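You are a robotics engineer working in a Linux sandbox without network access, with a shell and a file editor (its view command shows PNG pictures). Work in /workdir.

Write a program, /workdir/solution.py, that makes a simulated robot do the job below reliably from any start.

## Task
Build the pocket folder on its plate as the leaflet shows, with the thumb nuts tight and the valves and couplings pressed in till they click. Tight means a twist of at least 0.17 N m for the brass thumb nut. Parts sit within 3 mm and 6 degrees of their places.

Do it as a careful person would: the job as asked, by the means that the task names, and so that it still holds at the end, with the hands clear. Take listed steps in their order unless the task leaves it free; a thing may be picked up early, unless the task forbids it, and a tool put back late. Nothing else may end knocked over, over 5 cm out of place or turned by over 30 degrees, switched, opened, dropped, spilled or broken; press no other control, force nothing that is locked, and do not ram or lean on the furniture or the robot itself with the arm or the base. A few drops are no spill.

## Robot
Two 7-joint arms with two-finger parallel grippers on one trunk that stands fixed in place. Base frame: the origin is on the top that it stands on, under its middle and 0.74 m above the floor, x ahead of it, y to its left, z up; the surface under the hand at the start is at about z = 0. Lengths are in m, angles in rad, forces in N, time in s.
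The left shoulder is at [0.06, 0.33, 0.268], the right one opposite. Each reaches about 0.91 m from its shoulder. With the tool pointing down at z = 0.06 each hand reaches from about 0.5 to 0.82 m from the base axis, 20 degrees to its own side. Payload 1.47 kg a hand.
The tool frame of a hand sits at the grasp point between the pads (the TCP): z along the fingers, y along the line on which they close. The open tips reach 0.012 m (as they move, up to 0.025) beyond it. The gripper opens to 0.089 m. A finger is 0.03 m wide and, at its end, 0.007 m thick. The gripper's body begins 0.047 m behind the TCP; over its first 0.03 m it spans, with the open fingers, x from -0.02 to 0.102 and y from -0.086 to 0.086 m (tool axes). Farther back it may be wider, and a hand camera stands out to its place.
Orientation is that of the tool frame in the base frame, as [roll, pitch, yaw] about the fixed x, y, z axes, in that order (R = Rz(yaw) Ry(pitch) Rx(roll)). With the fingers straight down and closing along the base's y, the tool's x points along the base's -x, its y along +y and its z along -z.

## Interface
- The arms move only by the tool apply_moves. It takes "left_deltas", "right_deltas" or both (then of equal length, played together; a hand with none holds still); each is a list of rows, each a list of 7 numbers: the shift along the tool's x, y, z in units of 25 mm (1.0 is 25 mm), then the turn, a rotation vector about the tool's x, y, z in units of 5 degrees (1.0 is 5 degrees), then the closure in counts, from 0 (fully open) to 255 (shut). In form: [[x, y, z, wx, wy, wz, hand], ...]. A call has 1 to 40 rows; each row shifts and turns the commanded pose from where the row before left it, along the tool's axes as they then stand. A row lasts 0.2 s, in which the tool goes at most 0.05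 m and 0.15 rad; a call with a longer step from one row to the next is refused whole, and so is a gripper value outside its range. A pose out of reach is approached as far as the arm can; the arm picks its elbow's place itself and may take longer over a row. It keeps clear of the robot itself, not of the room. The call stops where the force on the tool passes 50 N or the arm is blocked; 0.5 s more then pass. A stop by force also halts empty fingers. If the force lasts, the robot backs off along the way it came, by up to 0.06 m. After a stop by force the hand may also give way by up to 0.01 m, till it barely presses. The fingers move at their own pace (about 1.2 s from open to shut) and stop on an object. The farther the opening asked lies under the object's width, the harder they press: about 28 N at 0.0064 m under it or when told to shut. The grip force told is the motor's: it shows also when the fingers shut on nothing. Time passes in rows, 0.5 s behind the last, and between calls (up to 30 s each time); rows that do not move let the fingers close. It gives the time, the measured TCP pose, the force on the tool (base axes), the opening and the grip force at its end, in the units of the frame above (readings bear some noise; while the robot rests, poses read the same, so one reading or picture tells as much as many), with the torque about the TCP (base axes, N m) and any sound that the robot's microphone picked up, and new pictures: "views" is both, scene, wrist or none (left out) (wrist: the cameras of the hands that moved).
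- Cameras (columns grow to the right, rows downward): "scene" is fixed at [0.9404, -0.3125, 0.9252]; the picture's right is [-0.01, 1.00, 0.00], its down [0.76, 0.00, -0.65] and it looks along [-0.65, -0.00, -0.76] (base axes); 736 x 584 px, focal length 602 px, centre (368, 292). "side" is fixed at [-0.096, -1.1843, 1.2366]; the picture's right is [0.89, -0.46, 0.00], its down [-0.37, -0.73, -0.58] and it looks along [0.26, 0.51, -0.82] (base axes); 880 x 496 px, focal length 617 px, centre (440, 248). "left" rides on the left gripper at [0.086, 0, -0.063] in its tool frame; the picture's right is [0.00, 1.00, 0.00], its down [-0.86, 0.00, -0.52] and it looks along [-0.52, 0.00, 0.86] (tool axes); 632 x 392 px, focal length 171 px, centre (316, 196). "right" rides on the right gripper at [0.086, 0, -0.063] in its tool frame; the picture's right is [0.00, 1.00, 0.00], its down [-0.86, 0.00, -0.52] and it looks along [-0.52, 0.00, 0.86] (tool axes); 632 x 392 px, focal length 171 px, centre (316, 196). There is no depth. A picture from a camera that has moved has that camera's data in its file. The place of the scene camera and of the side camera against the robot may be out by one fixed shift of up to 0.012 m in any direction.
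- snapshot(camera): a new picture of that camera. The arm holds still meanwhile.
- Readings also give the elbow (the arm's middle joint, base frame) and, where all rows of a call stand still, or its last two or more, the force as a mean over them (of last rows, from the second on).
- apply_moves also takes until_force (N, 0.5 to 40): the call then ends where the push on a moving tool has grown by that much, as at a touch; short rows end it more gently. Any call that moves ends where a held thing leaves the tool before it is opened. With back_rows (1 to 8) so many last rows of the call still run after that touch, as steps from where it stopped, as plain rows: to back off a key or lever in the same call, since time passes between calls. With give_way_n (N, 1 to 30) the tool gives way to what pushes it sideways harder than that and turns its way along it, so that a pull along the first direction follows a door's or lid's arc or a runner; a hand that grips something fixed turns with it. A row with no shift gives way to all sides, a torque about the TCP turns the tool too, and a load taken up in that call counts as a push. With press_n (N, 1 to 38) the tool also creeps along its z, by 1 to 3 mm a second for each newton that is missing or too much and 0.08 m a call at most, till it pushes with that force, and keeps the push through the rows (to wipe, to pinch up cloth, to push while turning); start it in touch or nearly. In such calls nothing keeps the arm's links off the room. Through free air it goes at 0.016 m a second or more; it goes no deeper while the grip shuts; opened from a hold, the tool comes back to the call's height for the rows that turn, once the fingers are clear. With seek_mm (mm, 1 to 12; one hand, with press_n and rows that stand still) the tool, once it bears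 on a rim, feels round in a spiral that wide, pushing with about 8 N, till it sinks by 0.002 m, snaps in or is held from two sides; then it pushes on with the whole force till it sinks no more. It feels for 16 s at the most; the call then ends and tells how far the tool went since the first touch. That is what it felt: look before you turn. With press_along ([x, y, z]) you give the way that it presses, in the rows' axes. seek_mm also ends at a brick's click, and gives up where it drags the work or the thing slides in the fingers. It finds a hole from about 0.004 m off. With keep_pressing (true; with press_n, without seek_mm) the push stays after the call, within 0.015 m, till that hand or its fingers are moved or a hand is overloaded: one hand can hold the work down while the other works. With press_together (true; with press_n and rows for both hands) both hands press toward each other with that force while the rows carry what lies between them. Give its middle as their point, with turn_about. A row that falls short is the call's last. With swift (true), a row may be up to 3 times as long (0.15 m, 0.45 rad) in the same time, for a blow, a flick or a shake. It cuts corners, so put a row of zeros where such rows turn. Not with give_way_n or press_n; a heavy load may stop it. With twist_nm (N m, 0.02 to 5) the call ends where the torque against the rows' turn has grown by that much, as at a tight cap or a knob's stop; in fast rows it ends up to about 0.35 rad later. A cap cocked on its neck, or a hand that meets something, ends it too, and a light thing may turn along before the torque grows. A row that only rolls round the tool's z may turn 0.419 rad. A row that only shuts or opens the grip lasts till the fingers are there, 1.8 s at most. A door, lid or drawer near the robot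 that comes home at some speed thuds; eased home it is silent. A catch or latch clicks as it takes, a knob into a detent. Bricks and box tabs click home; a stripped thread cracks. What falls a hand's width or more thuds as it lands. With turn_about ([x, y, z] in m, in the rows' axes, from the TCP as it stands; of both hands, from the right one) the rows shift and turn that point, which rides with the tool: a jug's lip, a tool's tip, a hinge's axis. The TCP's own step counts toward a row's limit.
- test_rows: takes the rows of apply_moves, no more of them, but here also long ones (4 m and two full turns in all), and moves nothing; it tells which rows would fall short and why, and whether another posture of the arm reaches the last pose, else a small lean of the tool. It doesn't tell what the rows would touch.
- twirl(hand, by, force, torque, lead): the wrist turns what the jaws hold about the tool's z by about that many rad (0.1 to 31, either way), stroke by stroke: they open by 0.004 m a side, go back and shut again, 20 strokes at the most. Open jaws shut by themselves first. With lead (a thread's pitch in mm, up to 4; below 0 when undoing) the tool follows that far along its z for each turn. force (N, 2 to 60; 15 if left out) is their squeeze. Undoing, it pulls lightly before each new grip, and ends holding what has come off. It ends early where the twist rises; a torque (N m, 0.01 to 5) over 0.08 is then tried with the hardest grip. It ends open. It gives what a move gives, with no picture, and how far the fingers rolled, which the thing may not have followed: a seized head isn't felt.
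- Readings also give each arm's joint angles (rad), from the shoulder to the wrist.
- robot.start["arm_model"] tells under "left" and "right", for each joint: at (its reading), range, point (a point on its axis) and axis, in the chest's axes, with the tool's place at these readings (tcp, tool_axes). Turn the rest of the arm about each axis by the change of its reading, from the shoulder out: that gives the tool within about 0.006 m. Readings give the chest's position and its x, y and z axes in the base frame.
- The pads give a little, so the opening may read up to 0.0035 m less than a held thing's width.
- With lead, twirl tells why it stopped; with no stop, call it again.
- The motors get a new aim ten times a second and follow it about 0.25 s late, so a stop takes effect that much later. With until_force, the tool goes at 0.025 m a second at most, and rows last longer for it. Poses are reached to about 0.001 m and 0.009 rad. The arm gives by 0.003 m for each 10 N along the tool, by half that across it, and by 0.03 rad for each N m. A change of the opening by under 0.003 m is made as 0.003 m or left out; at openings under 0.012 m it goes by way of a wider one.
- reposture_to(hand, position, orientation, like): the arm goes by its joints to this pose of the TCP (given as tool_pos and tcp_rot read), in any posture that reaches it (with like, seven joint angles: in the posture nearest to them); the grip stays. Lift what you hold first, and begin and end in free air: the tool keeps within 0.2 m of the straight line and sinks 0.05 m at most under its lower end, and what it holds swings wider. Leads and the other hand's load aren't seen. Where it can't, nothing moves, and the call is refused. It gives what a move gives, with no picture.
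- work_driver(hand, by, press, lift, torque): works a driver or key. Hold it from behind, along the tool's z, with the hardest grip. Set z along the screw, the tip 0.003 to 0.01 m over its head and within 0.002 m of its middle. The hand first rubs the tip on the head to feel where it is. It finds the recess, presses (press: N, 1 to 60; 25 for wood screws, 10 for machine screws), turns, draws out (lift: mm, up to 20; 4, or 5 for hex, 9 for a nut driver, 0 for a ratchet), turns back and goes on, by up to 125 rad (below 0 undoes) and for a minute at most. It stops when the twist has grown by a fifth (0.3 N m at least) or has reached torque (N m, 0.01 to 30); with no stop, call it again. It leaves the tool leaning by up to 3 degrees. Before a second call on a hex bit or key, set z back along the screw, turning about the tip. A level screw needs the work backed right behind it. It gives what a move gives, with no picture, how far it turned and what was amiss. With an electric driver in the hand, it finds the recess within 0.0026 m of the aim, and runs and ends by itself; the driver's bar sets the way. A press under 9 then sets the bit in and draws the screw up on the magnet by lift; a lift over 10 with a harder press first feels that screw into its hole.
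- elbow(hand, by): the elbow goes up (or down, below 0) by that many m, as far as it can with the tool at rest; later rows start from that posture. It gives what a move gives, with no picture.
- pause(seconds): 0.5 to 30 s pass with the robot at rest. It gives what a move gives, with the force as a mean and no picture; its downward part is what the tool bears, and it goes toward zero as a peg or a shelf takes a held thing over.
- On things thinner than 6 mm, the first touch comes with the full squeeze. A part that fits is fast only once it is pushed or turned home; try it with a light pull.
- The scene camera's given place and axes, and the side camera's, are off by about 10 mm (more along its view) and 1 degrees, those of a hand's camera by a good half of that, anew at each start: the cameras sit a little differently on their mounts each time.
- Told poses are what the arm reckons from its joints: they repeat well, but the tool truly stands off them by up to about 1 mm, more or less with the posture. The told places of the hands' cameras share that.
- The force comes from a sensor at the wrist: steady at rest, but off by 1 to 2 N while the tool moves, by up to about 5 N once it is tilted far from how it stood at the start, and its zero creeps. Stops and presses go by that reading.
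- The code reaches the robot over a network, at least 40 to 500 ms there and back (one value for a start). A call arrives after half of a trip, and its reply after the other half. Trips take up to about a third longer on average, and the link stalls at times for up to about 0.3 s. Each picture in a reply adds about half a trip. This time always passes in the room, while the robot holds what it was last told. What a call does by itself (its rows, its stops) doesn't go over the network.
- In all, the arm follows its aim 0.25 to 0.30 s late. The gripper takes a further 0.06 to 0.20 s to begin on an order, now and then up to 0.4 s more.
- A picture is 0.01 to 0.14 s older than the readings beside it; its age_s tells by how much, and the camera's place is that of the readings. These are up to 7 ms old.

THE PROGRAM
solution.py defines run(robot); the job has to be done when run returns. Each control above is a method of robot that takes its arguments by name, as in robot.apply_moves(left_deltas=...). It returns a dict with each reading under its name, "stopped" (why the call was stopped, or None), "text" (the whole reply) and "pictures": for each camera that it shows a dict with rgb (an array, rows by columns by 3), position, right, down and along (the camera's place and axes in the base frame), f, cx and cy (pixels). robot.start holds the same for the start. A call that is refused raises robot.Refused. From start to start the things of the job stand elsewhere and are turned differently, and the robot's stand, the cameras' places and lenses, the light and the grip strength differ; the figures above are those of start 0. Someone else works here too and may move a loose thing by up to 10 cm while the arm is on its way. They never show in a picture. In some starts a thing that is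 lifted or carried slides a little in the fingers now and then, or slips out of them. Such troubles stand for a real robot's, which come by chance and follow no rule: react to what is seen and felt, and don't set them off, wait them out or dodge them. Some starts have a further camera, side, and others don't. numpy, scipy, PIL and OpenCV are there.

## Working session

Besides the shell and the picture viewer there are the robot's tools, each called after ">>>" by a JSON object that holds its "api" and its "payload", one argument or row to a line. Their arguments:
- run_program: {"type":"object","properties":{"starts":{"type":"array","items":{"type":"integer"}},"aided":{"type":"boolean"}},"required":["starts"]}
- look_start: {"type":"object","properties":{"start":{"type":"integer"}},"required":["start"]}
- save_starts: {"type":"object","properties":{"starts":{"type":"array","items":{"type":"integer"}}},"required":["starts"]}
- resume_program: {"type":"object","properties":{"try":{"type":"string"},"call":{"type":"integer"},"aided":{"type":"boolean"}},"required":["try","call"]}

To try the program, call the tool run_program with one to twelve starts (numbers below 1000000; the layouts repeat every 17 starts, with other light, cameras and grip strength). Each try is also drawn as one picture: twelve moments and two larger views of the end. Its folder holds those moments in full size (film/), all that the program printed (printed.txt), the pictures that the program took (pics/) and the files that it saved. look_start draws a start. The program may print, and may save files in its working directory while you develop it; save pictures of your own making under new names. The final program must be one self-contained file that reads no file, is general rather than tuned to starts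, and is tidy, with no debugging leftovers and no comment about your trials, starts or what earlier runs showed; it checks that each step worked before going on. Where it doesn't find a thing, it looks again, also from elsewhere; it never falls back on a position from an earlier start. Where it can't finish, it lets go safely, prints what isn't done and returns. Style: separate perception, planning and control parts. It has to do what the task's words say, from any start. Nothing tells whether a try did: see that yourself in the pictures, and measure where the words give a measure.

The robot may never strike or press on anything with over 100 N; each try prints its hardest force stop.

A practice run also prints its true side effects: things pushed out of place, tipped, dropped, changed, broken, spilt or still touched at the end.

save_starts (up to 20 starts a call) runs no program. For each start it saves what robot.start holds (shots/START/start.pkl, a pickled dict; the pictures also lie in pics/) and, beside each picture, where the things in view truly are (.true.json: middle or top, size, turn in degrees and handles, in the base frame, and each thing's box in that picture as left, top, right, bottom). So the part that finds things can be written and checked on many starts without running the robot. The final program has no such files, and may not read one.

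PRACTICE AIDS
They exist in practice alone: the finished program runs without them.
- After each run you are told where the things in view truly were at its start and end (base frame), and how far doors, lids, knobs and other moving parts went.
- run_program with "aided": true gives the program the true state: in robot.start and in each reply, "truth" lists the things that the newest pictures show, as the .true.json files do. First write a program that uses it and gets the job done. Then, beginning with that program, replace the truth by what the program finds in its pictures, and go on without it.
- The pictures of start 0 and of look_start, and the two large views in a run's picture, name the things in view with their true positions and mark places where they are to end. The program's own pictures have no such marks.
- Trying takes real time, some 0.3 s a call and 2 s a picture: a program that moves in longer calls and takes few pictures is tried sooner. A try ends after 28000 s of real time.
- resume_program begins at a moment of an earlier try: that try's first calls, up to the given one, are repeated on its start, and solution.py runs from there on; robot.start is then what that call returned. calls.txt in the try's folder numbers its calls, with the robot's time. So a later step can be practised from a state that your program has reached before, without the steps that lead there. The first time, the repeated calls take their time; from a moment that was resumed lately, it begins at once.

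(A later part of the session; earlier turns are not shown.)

View /workdir/pics/m0.png

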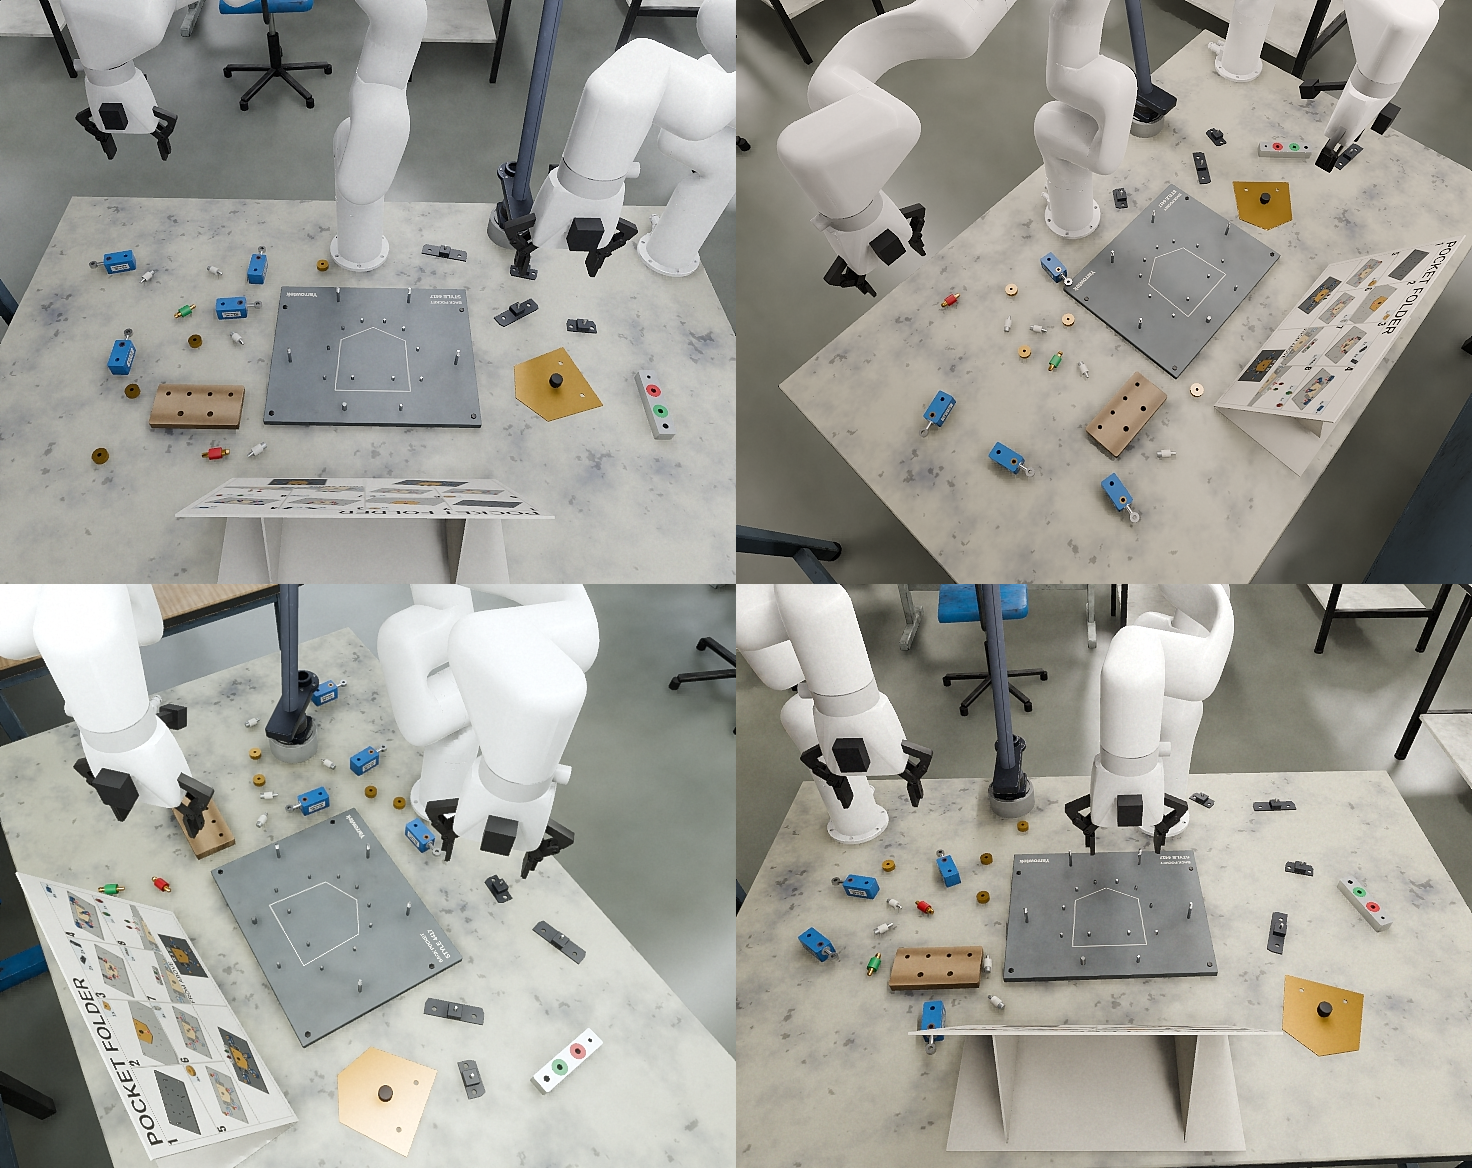

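View /workdir/pics/m1.png

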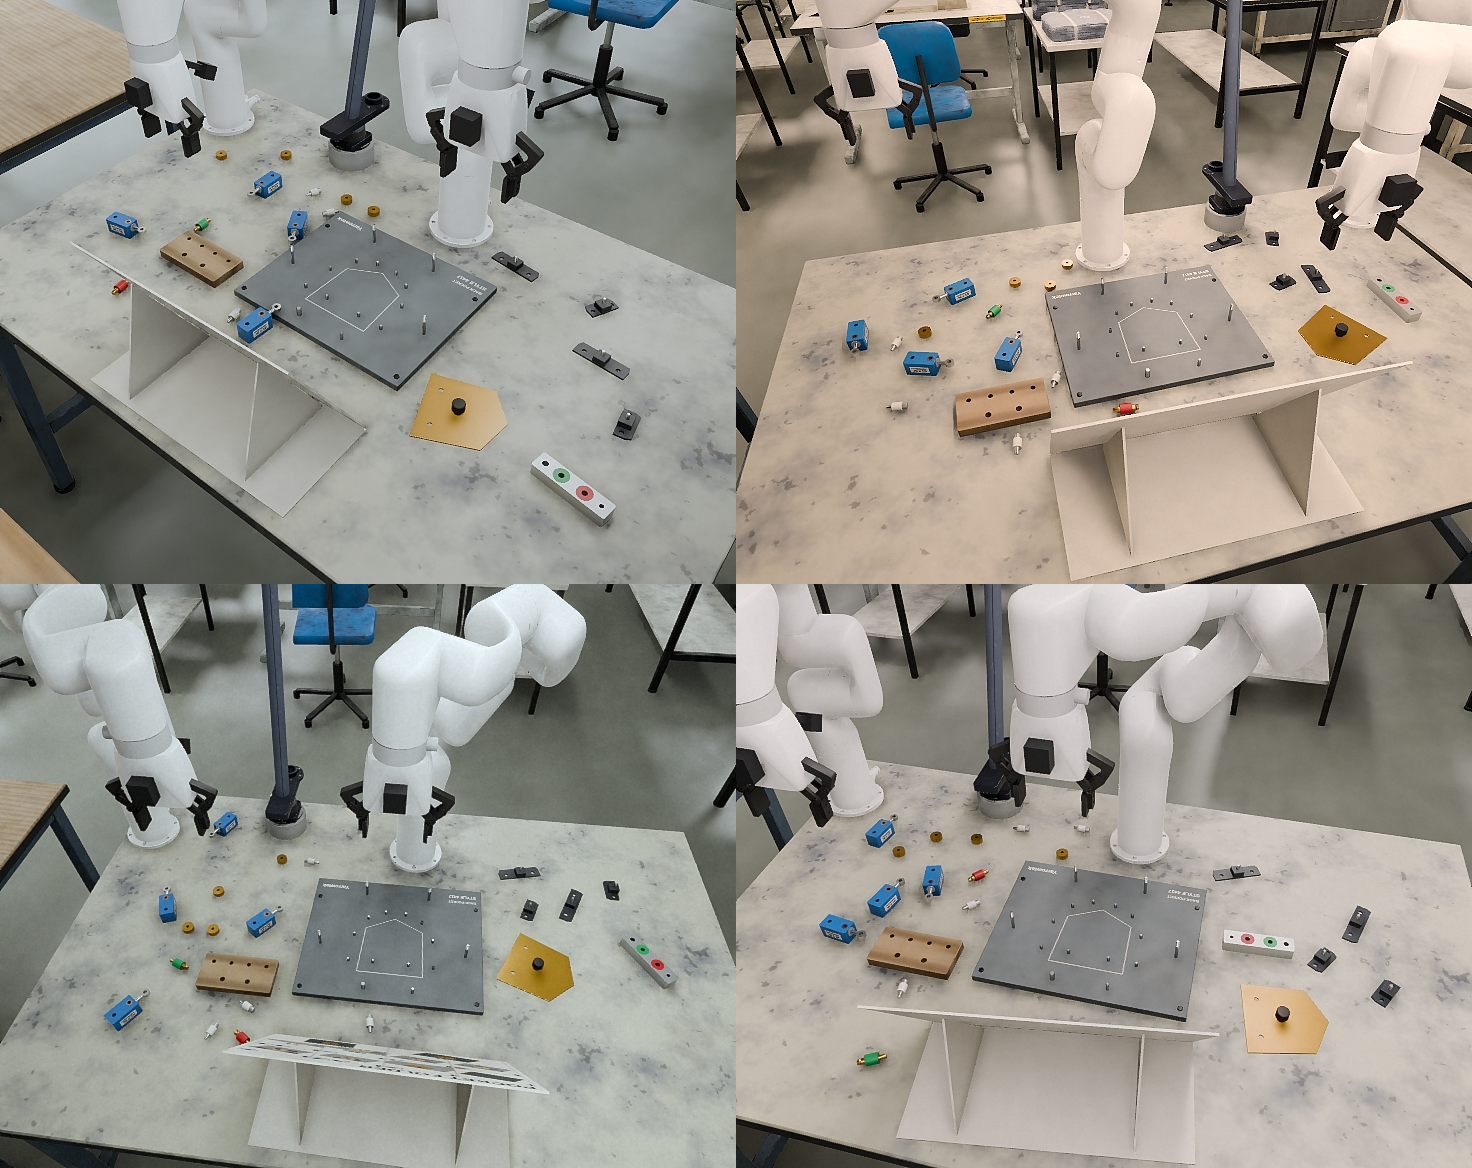

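View /workdir/pics/m2.png

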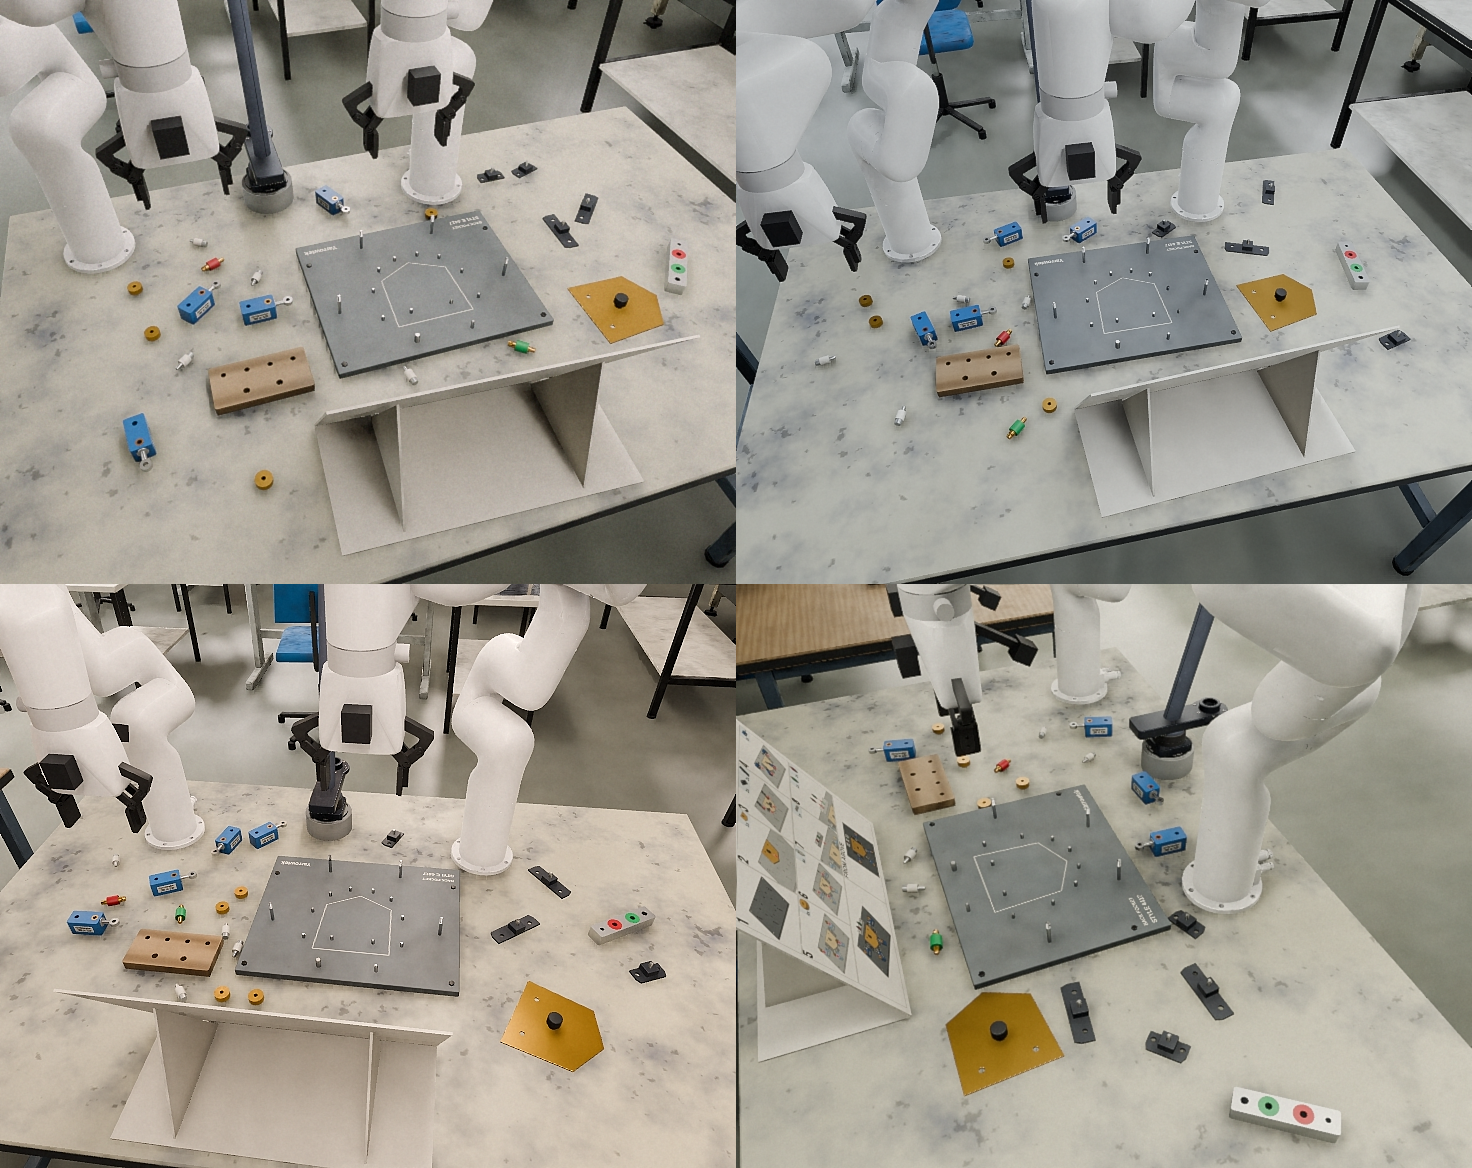

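View /workdir/pics/m3.png

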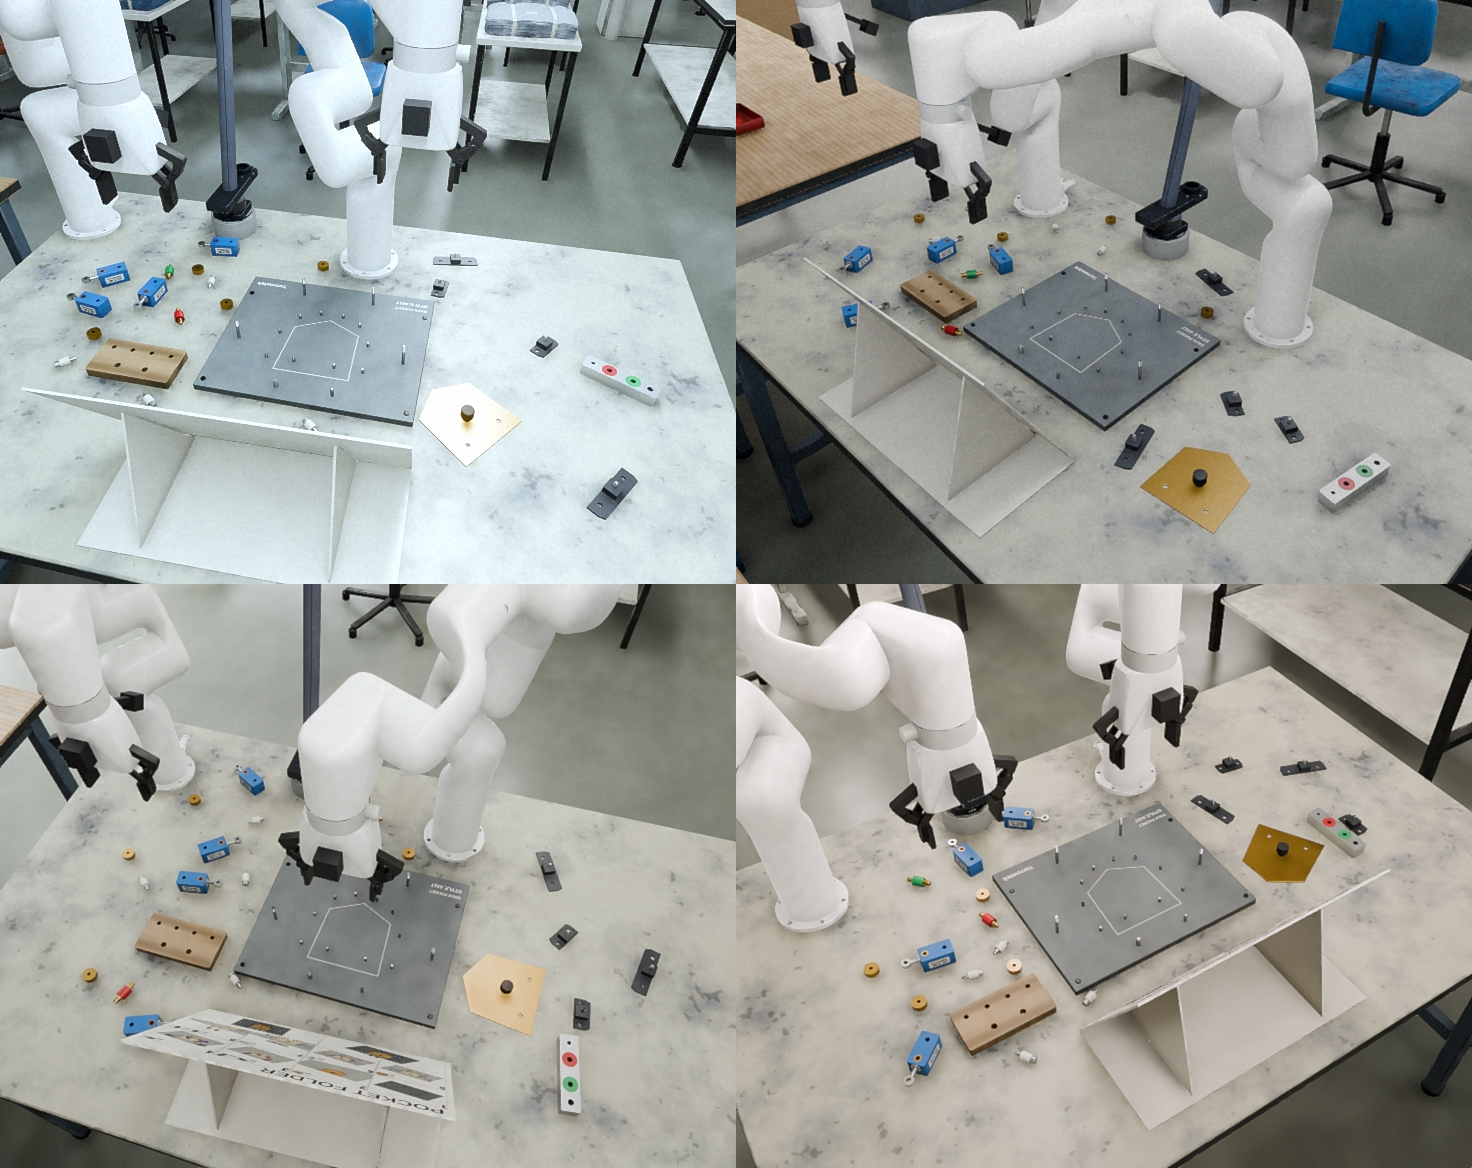

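```bash
cd /workdir; python3 -c "
from PIL import Image
import pickle, numpy as np, json
np.set_printoptions(precision=3,suppress=True,linewidth=200)
M=Image.new('RGB',(880*2,496*3))
for i,s in enumerate((1,2,3,4,5,6)):
    im=Image.open(f'shots/{s}/pics/000_side.png'); 
    M.paste(im,(880*(i%2),496*(i//2)))
M.save('pics/s0.png')
for s in range(17):
    S=pickle.load(open(f'shots/{s}/start.pkl','rb'))
    P=S['pictures']
    print(s,S['left_tool_pos'],S['right_tool_pos'],S['left_tcp_rot'],S['right_tcp_rot'],S['chest position'],S['arm_model']['left']['point'][0],S['arm_model']['right']['point'][0])
    print('    ',[(k,P[k]['position'],P[k]['f'],P[k]['rgb'].shape[:2]) for k in P])
"
```

```text
0 [0.3885, -0.0499, 0.3227] [0.0681, -0.7302, 0.2601] [3.14, 0.0, -3.14] [-3.142, 0.0, -3.142] [-0.0001, 0.0001, 0.2681] [0.06, 0.33, 0.0] [0.06, -0.33, 0.0]
     [('scene', array([ 0.94 , -0.312,  0.925]), 602.1, (584, 736)), ('right', array([-0.019, -0.73 ,  0.324]), 171.2, (392, 632)), ('left', array([ 0.301, -0.051,  0.385]), 171.2, (392, 632)), ('side', array([-0.096, -1.184,  1.237]), 617.4, (496, 880))]
1 [0.4621, -0.0305, 0.265] [0.0686, -0.7303, 0.2921] [3.142, 0.0, -3.14] [-3.142, 0.0, 3.141] [0.0001, 0.0, 0.2681] [0.06, 0.33, 0.0] [0.06, -0.33, 0.0]
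     [('scene', array([ 0.606, -0.829,  1.037]), 553.2, (584, 736)), ('right', array([-0.017, -0.73 ,  0.353]), 171.2, (392, 632)), ('left', array([ 0.375, -0.031,  0.327]), 171.2, (392, 632)), ('side', array([-0.596, -1.509,  1.189]), 681.4, (496, 880))]
2 [0.401, 0.4173, 0.3176] [0.4631, 0.0055, 0.3335] [-3.14, -0.002, -3.142] [-3.141, 0.0, 3.14] [-0.0001, 0.0, 0.268] [0.06, 0.33, 0.0] [0.06, -0.33, 0.0]
     [('scene', array([0.863, 0.361, 0.966]), 610.9, (584, 736)), ('right', array([0.376, 0.006, 0.397]), 171.2, (392, 632)), ('left', array([0.314, 0.417, 0.38 ]), 171.2, (392, 632)), ('side', array([-0.718, -0.053,  1.564]), 681.4, (496, 880))]
3 [0.4078, 0.2185, 0.2638] [0.37, -0.1285, 0.3308] [-3.14, 0.0, -3.14] [-3.14, 0.0, -3.14] [0.0, 0.0001, 0.2679] [0.06, 0.33, 0.0] [0.06, -0.33, 0.0]
     [('scene', array([1.037, 0.149, 0.866]), 587.7, (584, 736)), ('right', array([ 0.283, -0.128,  0.394]), 171.2, (392, 632)), ('left', array([0.321, 0.218, 0.326]), 171.2, (392, 632)), ('side', array([-0.285, -0.334,  0.829]), 608.8, (496, 880))]
4 [0.3614, 0.5293, 0.3683] [0.4624, 0.007, 0.2829] [3.141, 0.0, 3.142] [3.142, 0.0, 3.141] [0.0001, 0.0, 0.2679] [0.06, 0.33, 0.0] [0.06, -0.33, 0.0]
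     [('scene', array([1.156, 0.969, 0.998]), 802.3, (584, 736)), ('right', array([0.376, 0.007, 0.346]), 171.2, (392, 632)), ('left', array([0.274, 0.528, 0.43 ]), 171.2, (392, 632)), ('side', array([0.043, 1.154, 0.74 ]), 498.9, (496, 880))]
5 [0.4624, -0.0235, 0.2612] [0.0689, -0.7302, 0.3444] [-3.142, 0.0, -3.14] [3.142, 0.0, 3.142] [-0.0, 0.0001, 0.268] [0.06, 0.33, 0.0] [0.06, -0.33, 0.0]
     [('scene', array([ 1.029, -0.574,  0.723]), 531.1, (584, 736)), ('right', array([-0.02 , -0.73 ,  0.407]), 171.2, (392, 632)), ('left', array([ 0.375, -0.025,  0.324]), 171.2, (392, 632)), ('side', array([-0.124, -1.421,  0.91 ]), 666.2, (496, 880))]
6 [0.3564, 0.2953, 0.3548] [0.3875, -0.0591, 0.3582] [-3.142, -0.001, 3.141] [-3.142, -0.002, 3.141] [-0.0001, -0.0001, 0.2681] [0.06, 0.33, 0.0] [0.06, -0.33, 0.0]
     [('scene', array([0.998, 0.333, 0.95 ]), 544.8, (584, 736)), ('right', array([ 0.301, -0.059,  0.421]), 171.2, (392, 632)), ('left', array([0.269, 0.295, 0.417]), 171.2, (392, 632)), ('side', array([-0.372, -0.274,  0.948]), 530.9, (496, 880))]
7 [0.3878, 0.2527, 0.3497] [0.4933, -0.0887, 0.3504] [3.142, 0.0, -3.14] [3.142, -0.002, -3.14] [-0.0001, 0.0001, 0.2681] [0.06, 0.33, 0.0] [0.06, -0.33, 0.0]
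     [('scene', array([1.082, 0.474, 0.916]), 635.1, (584, 736)), ('right', array([ 0.406, -0.089,  0.414]), 171.2, (392, 632)), ('left', array([0.301, 0.252, 0.412]), 171.2, (392, 632)), ('side', array([-0.247,  0.175,  1.513]), 681.4, (496, 880))]
8 [0.3615, 0.1507, 0.3344] [0.3646, -0.1426, 0.3226] [-3.141, 0.0, -3.14] [-3.141, -0.002, 3.142] [-0.0001, 0.0, 0.2681] [0.06, 0.33, 0.0] [0.06, -0.33, 0.0]
     [('scene', array([ 1.038, -0.112,  0.822]), 633.6, (584, 736)), ('right', array([ 0.278, -0.142,  0.386]), 171.2, (392, 632)), ('left', array([0.274, 0.15 , 0.397]), 171.2, (392, 632)), ('side', array([-0.241, -0.34 ,  0.822]), 548.1, (496, 880))]
9 [0.4628, -0.0104, 0.3591] [0.4369, -0.3788, 0.2968] [-3.141, 0.0, -3.141] [-3.141, 0.0, 3.142] [-0.0, -0.0001, 0.2681] [0.06, 0.33, 0.0] [0.06, -0.33, 0.0]
     [('scene', array([ 1.073, -0.092,  0.845]), 574.7, (584, 736)), ('right', array([ 0.35 , -0.379,  0.36 ]), 171.2, (392, 632)), ('left', array([ 0.376, -0.011,  0.422]), 171.2, (392, 632)), ('side', array([-0.323, -0.885,  0.985]), 681.4, (496, 880))]
10 [0.3711, 0.1248, 0.3621] [0.3986, -0.2345, 0.2902] [-3.142, 0.0, -3.14] [-3.14, 0.0, 3.142] [-0.0001, -0.0002, 0.268] [0.06, 0.33, 0.0] [0.06, -0.33, 0.0]
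     [('scene', array([0.985, 0.204, 0.765]), 570.1, (584, 736)), ('right', array([ 0.312, -0.234,  0.353]), 171.2, (392, 632)), ('left', array([0.284, 0.124, 0.424]), 171.2, (392, 632)), ('side', array([-0.252, -0.46 ,  0.878]), 559.2, (496, 880))]
11 [0.4117, 0.2116, 0.3076] [0.3864, -0.059, 0.2634] [3.142, 0.002, -3.14] [-3.142, 0.0, -3.14] [-0.0, 0.0001, 0.2679] [0.06, 0.33, 0.0] [0.06, -0.33, 0.0]
     [('scene', array([0.531, 0.992, 0.799]), 674.4, (584, 736)), ('right', array([ 0.3  , -0.059,  0.327]), 171.2, (392, 632)), ('left', array([0.325, 0.211, 0.37 ]), 171.2, (392, 632)), ('side', array([-0.177,  0.27 ,  1.154]), 611.5, (496, 880))]
12 [0.3344, 0.4467, 0.3654] [0.388, 0.0503, 0.3105] [-3.142, 0.0, -3.141] [3.14, 0.0, -3.14] [0.0, 0.0001, 0.268] [0.06, 0.33, 0.0] [0.06, -0.33, 0.0]
     [('scene', array([1.045, 0.509, 0.734]), 570.3, (584, 736)), ('right', array([0.301, 0.05 , 0.374]), 171.2, (392, 632)), ('left', array([0.247, 0.446, 0.428]), 171.2, (392, 632)), ('side', array([-0.117, -0.187,  1.001]), 506.5, (496, 880))]
13 [0.4978, -0.0083, 0.3145] [0.422, -0.487, 0.3609] [3.142, -0.002, -3.14] [3.142, 0.0, -3.14] [0.0001, -0.0001, 0.2681] [0.06, 0.33, 0.0] [0.06, -0.33, 0.0]
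     [('scene', array([1.121, 0.933, 0.937]), 802.3, (584, 736)), ('right', array([ 0.335, -0.487,  0.424]), 171.2, (392, 632)), ('left', array([ 0.411, -0.009,  0.377]), 171.2, (392, 632)), ('side', array([-0.124, -1.017,  0.935]), 681.4, (496, 880))]
14 [0.4127, 0.2099, 0.2917] [0.3564, -0.1623, 0.3215] [3.141, 0.002, -3.141] [3.142, 0.0, -3.139] [-0.0001, 0.0, 0.2679] [0.06, 0.33, 0.0] [0.06, -0.33, 0.0]
     [('scene', array([0.858, 0.383, 1.011]), 611.8, (584, 736)), ('right', array([ 0.27 , -0.162,  0.385]), 171.2, (392, 632)), ('left', array([0.326, 0.209, 0.354]), 171.2, (392, 632)), ('side', array([-0.061, -0.338,  0.996]), 424.7, (496, 880))]
15 [0.3551, 0.1664, 0.339] [0.3682, -0.1345, 0.3482] [3.14, 0.0, -3.139] [-3.141, 0.0, 3.141] [0.0001, 0.0, 0.2679] [0.06, 0.33, 0.0] [0.06, -0.33, 0.0]
     [('scene', array([ 1.116, -0.39 ,  1.079]), 802.3, (584, 736)), ('right', array([ 0.281, -0.134,  0.412]), 171.2, (392, 632)), ('left', array([0.267, 0.166, 0.401]), 171.2, (392, 632)), ('side', array([-0.32 ,  1.836,  0.637]), 681.4, (496, 880))]
16 [0.4529, 0.0954, 0.2753] [0.4475, -0.3043, 0.2582] [-3.141, 0.0, -3.14] [3.141, 0.0, 3.141] [0.0002, 0.0001, 0.268] [0.06, 0.33, 0.0] [0.06, -0.33, 0.0]
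     [('scene', array([1.099, 0.016, 0.775]), 583.9, (584, 736)), ('right', array([ 0.36 , -0.304,  0.321]), 171.2, (392, 632)), ('left', array([0.366, 0.095, 0.338]), 171.2, (392, 632)), ('side', array([-0.034, -0.08 ,  1.118]), 608.9, (496, 880))]
```

View /workdir/pics/s0.png

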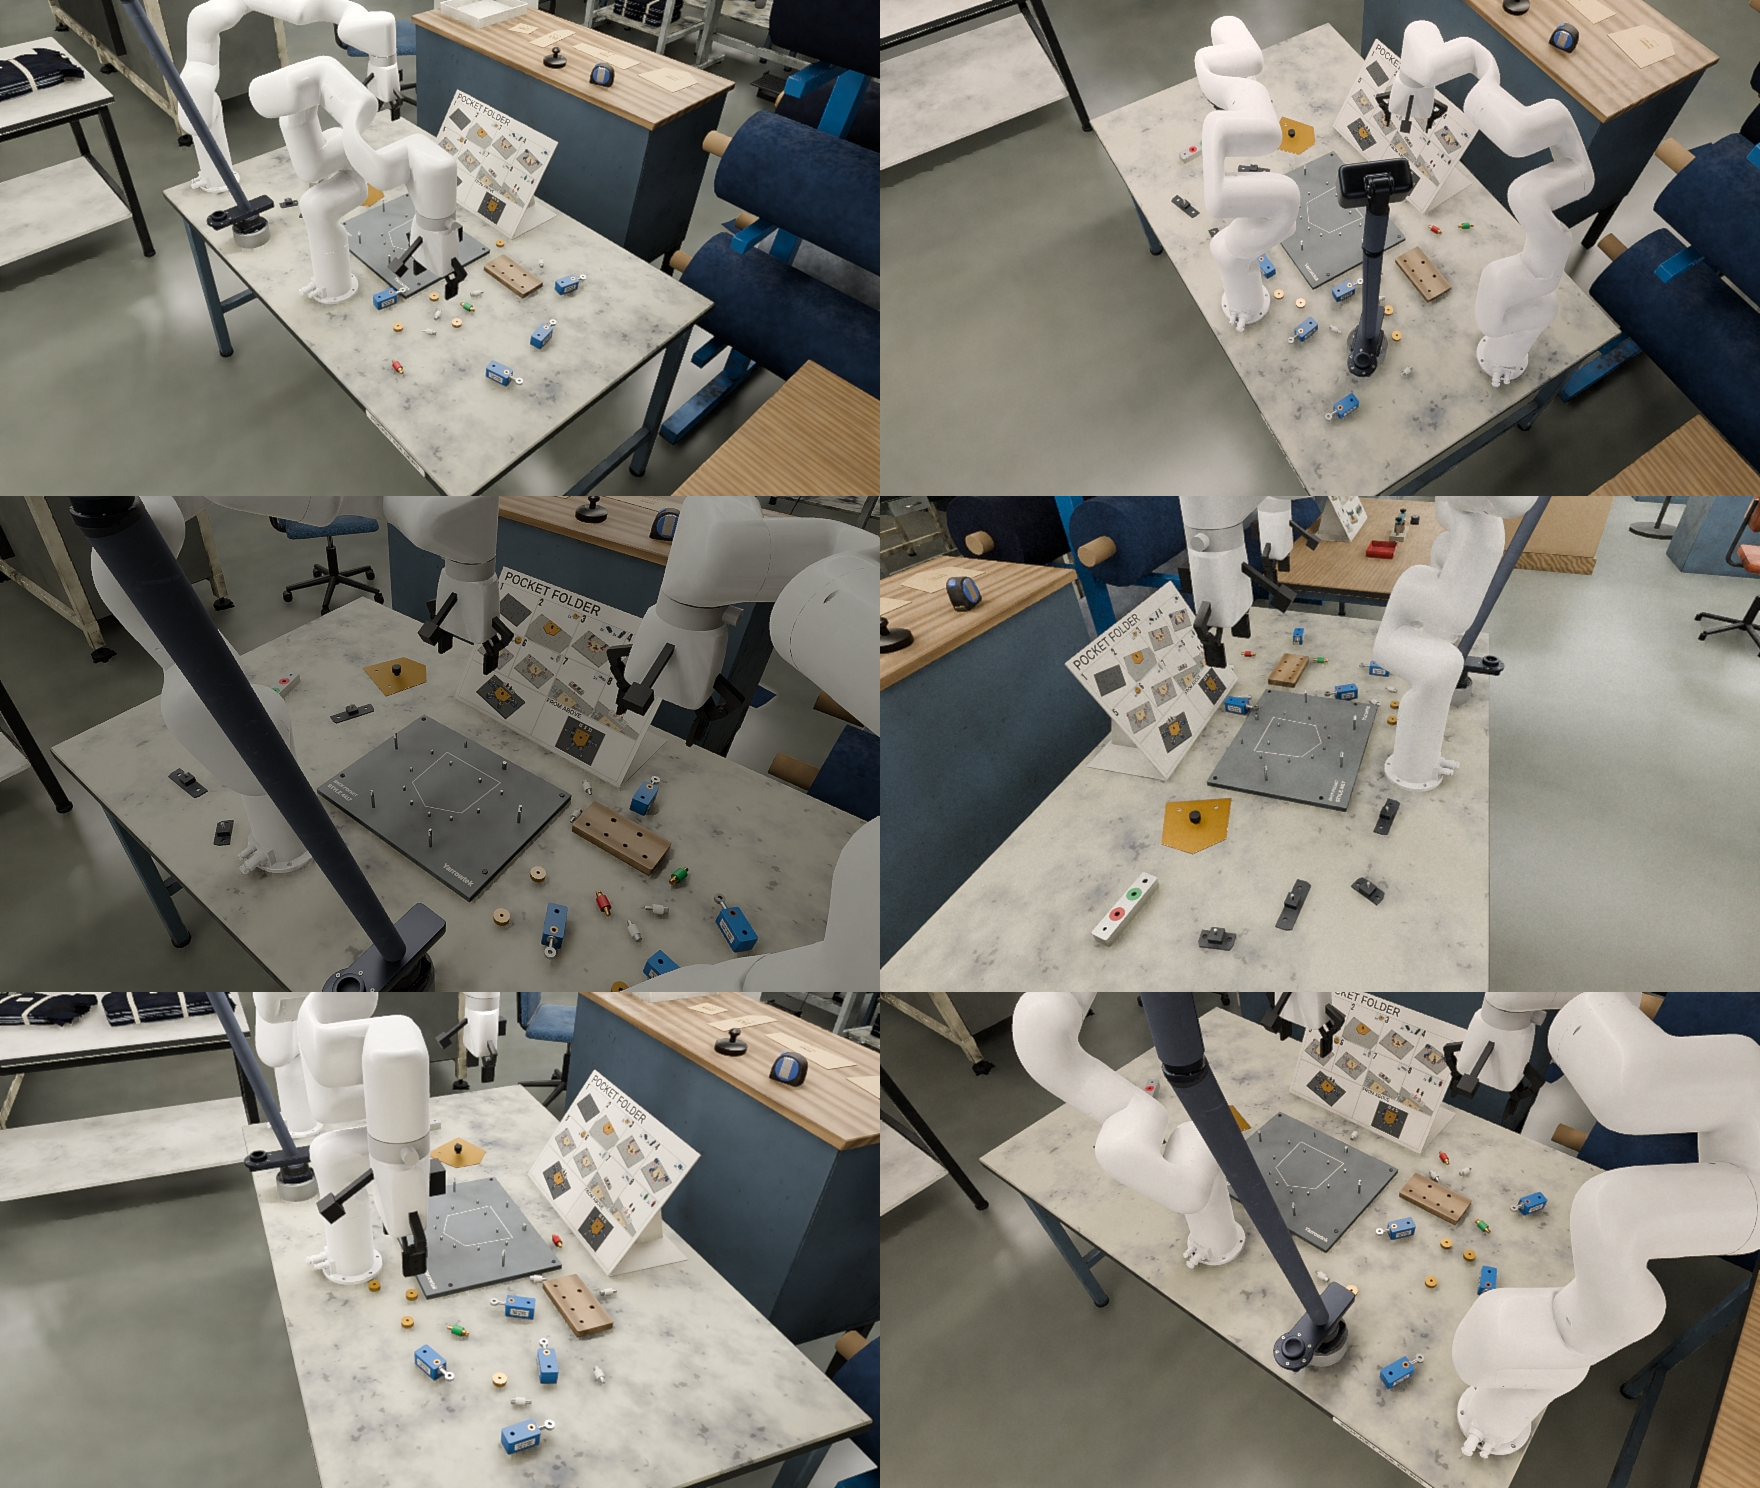

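```bash
mkdir -p /workdir/dev; cd /workdir; cat > dev/base.py <<'EOF'
import numpy as np, pickle, os
from scipy.spatial.transform import Rotation as Rot
np.set_printoptions(precision=4,suppress=True,linewidth=200)
DOWN=np.diag([-1.,1.,-1.])
def Rz(a): return Rot.from_euler('z',a).as_matrix()
def Ry(a): return Rot.from_euler('y',a).as_matrix()
def Rx(a): return Rot.from_euler('x',a).as_matrix()
class Arm:
    def __init__(s,robot,side,last):
        s.r=robot;s.side=side;s.last=last;s.grip=0
    @property
    def p(s): return np.array(s.last[0][s.side+'_tool_pos'])
    @property
    def R(s): return Rot.from_euler('xyz',s.last[0][s.side+'_tcp_rot']).as_matrix()
    def rows(s,wps,step=0.04,astep=0.12):
        p,R=s.p,s.R; rows=[]
        for q,Q in wps:
            q=np.array(q,float); Q=R if Q is None else Q
            rv=Rot.from_matrix(R.T@Q).as_rotvec()
            n=max(1,int(np.ceil(max(np.linalg.norm(q-p)/step,np.linalg.norm(rv)/astep))))
            for i in range(n):
                d=R.T@((q-p)/n)
                rows.append(list(d/0.025)+list(rv/n/np.radians(5))+[s.grip])
                R=R@Rot.from_rotvec(rv/n).as_matrix()
            p=q
        return [[float(v) for v in r] for r in rows]
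    def go(s,*wps,step=0.04,astep=0.12,**kw):
        rows=s.rows(wps,step,astep)
        for i in range(0,len(rows),40):
            o=s.r.apply_moves(**{s.side+'_deltas':rows[i:i+40]},**kw); s.last[0]=o
            if o['stopped']: print('STOP',o['stopped']); break
        return o
    def setgrip(s,c,**kw):
        s.grip=c
        o=s.r.apply_moves(**{s.side+'_deltas':[[0,0,0,0,0,0,c]]},**kw); s.last[0]=o
        return o
EOF
cat > solution.py <<'EOF'
import sys; sys.path.insert(0,'/workdir/dev')
from base import *
def run(robot):
    print(os.getcwd())
    print(robot.start.keys())
    for t in robot.start.get('truth',[]): print(t)
    last=[robot.start]
    L=Arm(robot,'left',last); R=Arm(robot,'right',last)
    o=R.go(([0.3,-0.3,0.33],DOWN))
    print(o['text'])
    o=L.go(([0.45,0.2,0.33],DOWN@Ry(-0.4)),views='wrist')
    print(o['text']); print(o.keys())
    for t in o.get('truth',[]): print(t)
    o=robot.snapshot(camera='left')
    print(o.keys(), o['text'])
    print(robot.test_rows(left_deltas=[[0,0,2,0,0,0,0],[0,0,0,0,0,30,0],[0,40,0,0,0,0,0]]))
EOF
```

```text
(no output)
```

>>> {"api": "run_program", "payload": {
  "starts": [3],
  "aided": true
}}

```text
start 3: the program ran to its end; ended at 5 s after 4 calls; force stops 0; side effects: none; picture: runs/002_start3/film.png
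truly, at the start (base frame, m): pocket template middle [0.564, 0.542, 0.013], turned 70.0 degrees; long folding bar middle [0.029, 0.591, 0.014], turned -89.0 degrees; air cylinder middle [0.207, -0.118, 0.015], turned -65.0 degrees; short folding bar middle [0.225, 0.597, 0.014], turned -107.0 degrees; air cylinder middle [0.253, -0.289, 0.015], turned -13.0 degrees; short folding bar middle [0.003, 0.432, 0.014], turned -132.0 degrees; air cylinder middle [0.403, -0.308, 0.015], turned 141.0 degrees; long folding bar middle [0.384, 0.512, 0.014], turned -20.0 degrees; air cylinder middle [0.568, -0.088, 0.015], turned 95.0 degrees; air manifold middle [0.328, 0.692, 0.011], turned -161.0 degrees; brass thumb nut middle [0.196, -0.236, 0.007], turned 167.0 degrees; throttle valve middle [0.354, -0.213, 0.007], turned -57.0 degrees; brass thumb nut middle [0.183, -0.041, 0.007], turned -113.0 degrees; throttle valve middle [0.439, -0.015, 0.007], turned -6.0 degrees; brass thumb nut middle [0.086, 0.028, 0.007], turned 16.0 degrees; throttle valve middle [0.297, -0.204, 0.007], turned 145.0 degrees
truly, at the end (base frame, m): pocket template middle [0.564, 0.542, 0.013], turned 70.0 degrees; long folding bar middle [0.029, 0.591, 0.014], turned -89.0 degrees; air cylinder middle [0.207, -0.118, 0.015], turned -65.0 degrees; short folding bar middle [0.225, 0.597, 0.014], turned -107.0 degrees; air cylinder middle [0.253, -0.289, 0.015], turned -13.0 degrees; short folding bar middle [0.003, 0.432, 0.014], turned -132.0 degrees; air cylinder middle [0.403, -0.308, 0.015], turned 141.0 degrees; long folding bar middle [0.384, 0.512, 0.014], turned -20.0 degrees; air cylinder middle [0.568, -0.088, 0.015], turned 95.0 degrees; air manifold middle [0.328, 0.692,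 0.011], turned -161.0 degrees; brass thumb nut middle [0.196, -0.236, 0.007], turned 167.0 degrees; throttle valve middle [0.354, -0.213, 0.007], turned -57.0 degrees; brass thumb nut middle [0.183, -0.041, 0.007], turned -113.0 degrees; throttle valve middle [0.439, -0.015, 0.007], turned -6.0 degrees; brass thumb nut middle [0.086, 0.028, 0.007], turned 16.0 degrees; throttle valve middle [0.297, -0.204, 0.007], turned 145.0 degrees
t': 'row 2, 3 (row 2: joint 7 at its end (1 is at the shoulder); short by 0.0 m and 1.414 rad; no clear posture reaches the last pose from here)', 'truth': [{'name': 'pocket template', 'centre': [0.564, 0.542, 0.013], 'size': [0.132, 0.138, 0.025], 'yaw': 70.0, 'tilt': 0, 'foot_top_z': [0.0, 0.025]}, {'name': 'long folding bar', 'centre': [0.029, 0.591, 0.014], 'size': [0.096, 0.028, 0.027], 'yaw': -89.0, 'tilt': 0, 'foot_top_z': [0.0, 0.027]}, {'name': 'air cylinder', 'centre': [0.207, -0.118, 0.015], 'size': [0.03, 0.087, 0.03], 'yaw': -65.0, 'tilt': 0, 'foot_top_z': [0.0, 0.03]}, {'name': 'short folding bar', 'centre': [0.225, 0.597, 0.014], 'size': [0.056, 0.028, 0.027], 'yaw': -107.0, 'tilt': 0, 'foot_top_z': [0.0, 0.027]}, {'name': 'air cylinder', 'centre': [0.253, -0.289, 0.015], 'size': [0.03, 0.087, 0.03], 'yaw': -13.0, 'tilt': 0, 'foot_top_z': [0.0, 0.03]}, {'name': 'short folding bar', 'centre': [0.003, 0.432, 0.014], 'size': [0.056, 0.028, 0.027], 'yaw': -132.0, 'tilt': 0, 'foot_top_z': [0.0, 0.027]}, {'name': 'air cylinder', 'centre': [0.403, -0.308, 0.015], 'size': [0.03, 0.087, 0.03], 'yaw': 141.0, 'tilt': 0, 'foot_top_z': [0.0, 0.03]}, {'name': 'long folding bar', 'centre': [0.384, 0.512, 0.014], 'size': [0.096, 0.028, 0.027], 'yaw': -20.0, 'tilt': 0, 'foot_top_z': [0.0, 0.027]}, {'name': 'air cylinder', 'centre': [0.568, -0.088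, 0.015], 'size': [0.03, 0.087, 0.03], 'yaw': 95.0, 'tilt': 0, 'foot_top_z': [0.0, 0.03]}, {'name': 'air manifold', 'centre': [0.328, 0.692, 0.011], 'size': [0.124, 0.03, 0.022], 'yaw': -161.0, 'tilt': 0, 'foot_top_z': [0.0, 0.022]}, {'name': 'brass thumb nut', 'centre': [0.196, -0.236, 0.007], 'size': [0.025, 0.025, 0.014], 'yaw': 167.0, 'tilt': 0, 'foot_top_z': [0.0, 0.014]}, {'name': 'throttle valve', 'centre': [0.354, -0.213, 0.007], 'size': [0.014, 0.014, 0.035], 'yaw': -57.0, 'tilt': 90, 'foot_top_z': [0.0, 0.014]}, {'name': 'brass thumb nut', 'centre': [0.183, -0.041, 0.007], 'size': [0.025, 0.025, 0.014], 'yaw': -113.0, 'tilt': 0, 'foot_top_z': [0.0, 0.014]}, {'name': 'throttle valve', 'centre': [0.439, -0.015, 0.007], 'size': [0.014, 0.014, 0.035], 'yaw': -6.0, 'tilt': 90, 'foot_top_z': [0.0, 0.014]}, {'name': 'brass thumb nut', 'centre': [0.086, 0.028, 0.007], 'size': [0.025, 0.025, 0.014], 'yaw': 16.0, 'tilt': 0, 'foot_top_z': [0.0, 0.014]}, {'name': 'throttle valve', 'centre': [0.297, -0.204, 0.007], 'size': [0.014, 0.014, 0.035], 'yaw': 145.0, 'tilt': 90, 'foot_top_z': [-0.001, 0.015]}], 'pictures': {}}
```

```bash
cd /workdir; ls -R runs; cat runs/002_start3/calls.txt; cut -c1-400 runs/002_start3/printed.txt | grep -v "^{'name"
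```

```text
runs:
002_start3

runs/002_start3:
calls.txt
film
film.png
pics
printed.txt
solution.py

runs/002_start3/film:
00_0s.png
01_0s.png
02_0s.png
03_0s.png
04_0s.png
05_0s.png
06_5s.png
07_5s.png
08_5s.png
09_5s.png
10_5s.png
11_5s.png

runs/002_start3/pics:
000_left.json
000_left.png
000_right.json
000_right.png
000_scene.json
000_scene.png
000_side.json
000_side.png
002_left.json
002_left.png
003_left.json
003_left.png
1 2.5 s apply_moves
2 4.1 s apply_moves
3 4.5 s snapshot
4 4.9 s test_rows
/workdir/runs/002_start3
dict_keys(['stopped', 'text', 'clock', 'left_tool_pos', 'left_tcp_rot', 'left_contact_force', 'left_torque', 'left_grip_width', 'left_gripper_force', 'left_joint angles', 'left_elbow', 'right_tool_pos', 'right_tcp_rot', 'right_contact_force', 'right_torque', 'right_grip_width', 'right_gripper_force', 'right_joint angles', 'right_elbow', 'chest position', 'chest axes', 'truth', 'pictures', 'arm_mod
clock: 2.5
left_tool_pos: [0.4078, 0.2186, 0.2638]
left_tcp_rot: [-3.14, 0.0, -3.14]
left_contact_force: [0.0, 0.1, 0.2]
left_torque: [-0.01, 0.0, 0.0]
left_grip_width: 0.0887
left_gripper_force: 0.0
left_joint angles: [0.646, -0.394, -0.293, 2.307, -0.117, 1.213, -2.724]
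left_elbow: [0.0159, 0.3821, 0.5578]
right_tool_pos: [0.3007, -0.2993, 0.3304]
right_tcp_rot: [-3.14, 0.0, -3.14]
right_contact_force: [0.1, 0.0, 0.0]
right_torque: [0.0, 0.02, 0.0]
right_grip_width: 0.0887
right_gripper_force: 0.1
right_joint angles: [0.874, -0.942, -0.429, 2.388, -0.346, 1.648, -2.559]
right_elbow: [-0.0581, -0.5037, 0.479]
right joints allow a turn about the tool's z of: [6.283, -1.92]
chest position: [0.0, 0.0001, 0.2679]
chest axes: [[1.0, 0.0, 0.0], [0.0, 1.0, 0.0], [0.0, 0.0, 1.0]]
clock: 4.1
left_tool_pos: [0.4496, 0.1994, 0.3305]
left_tcp_rot: [3.14, 0.401, 3.141]
left_contact_force: [0.0, 0.1, 0.2]
left_torque: [-0.02, 0.0, -0.01]
left_grip_width: 0.0887
left_gripper_force: 0.0
left_joint angles: [0.604, -0.529, -0.169, 2.356, -0.312, 0.96, -2.564]
left_elbow: [-0.0199, 0.3959, 0.547]
right_tool_pos: [0.3007, -0.2994, 0.3304]
right_tcp_rot: [-3.14, 0.0, -3.141]
right_contact_force: [0.1, -0.1, 0.0]
right_torque: [0.02, 0.01, 0.0]
right_grip_width: 0.0887
right_gripper_force: 0.0
right_joint angles: [0.873, -0.944, -0.429, 2.388, -0.346, 1.648, -2.559]
right_elbow: [-0.0581, -0.5037, 0.479]
left joints allow a turn about the tool's z of: [1.047, -6.283]
chest position: [0.0, 0.0001, 0.2679]
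chest axes: [[1.0, 0.0, 0.0], [0.0, 1.0, 0.0], [0.0, 0.0, 1.0]]
dict_keys(['stopped', 'text', 'clock', 'left_tool_pos', 'left_tcp_rot', 'left_contact_force', 'left_torque', 'left_grip_width', 'left_gripper_force', 'left_joint angles', 'left_elbow', 'right_tool_pos', 'right_tcp_rot', 'right_contact_force', 'right_torque', 'right_grip_width', 'right_gripper_force', 'right_joint angles', 'right_elbow', "left joints allow a turn about the tool's z of", 'chest posi
dict_keys(['stopped', 'text', 'taken', 'truth', 'pictures']) taken
{'stopped': None, 'text': 'left hand would fall short: row 2, 3 (row 2: joint 7 at its end (1 is at the shoulder); short by 0.0 m and 1.414 rad; no clear posture reaches the last pose from here)', 'left hand would fall short': 'row 2, 3 (row 2: joint 7 at its end (1 is at the shoulder); short by 0.0 m and 1.414 rad; no clear posture reaches the last pose from here)', 'truth': [{'name': 'pocket tem
```

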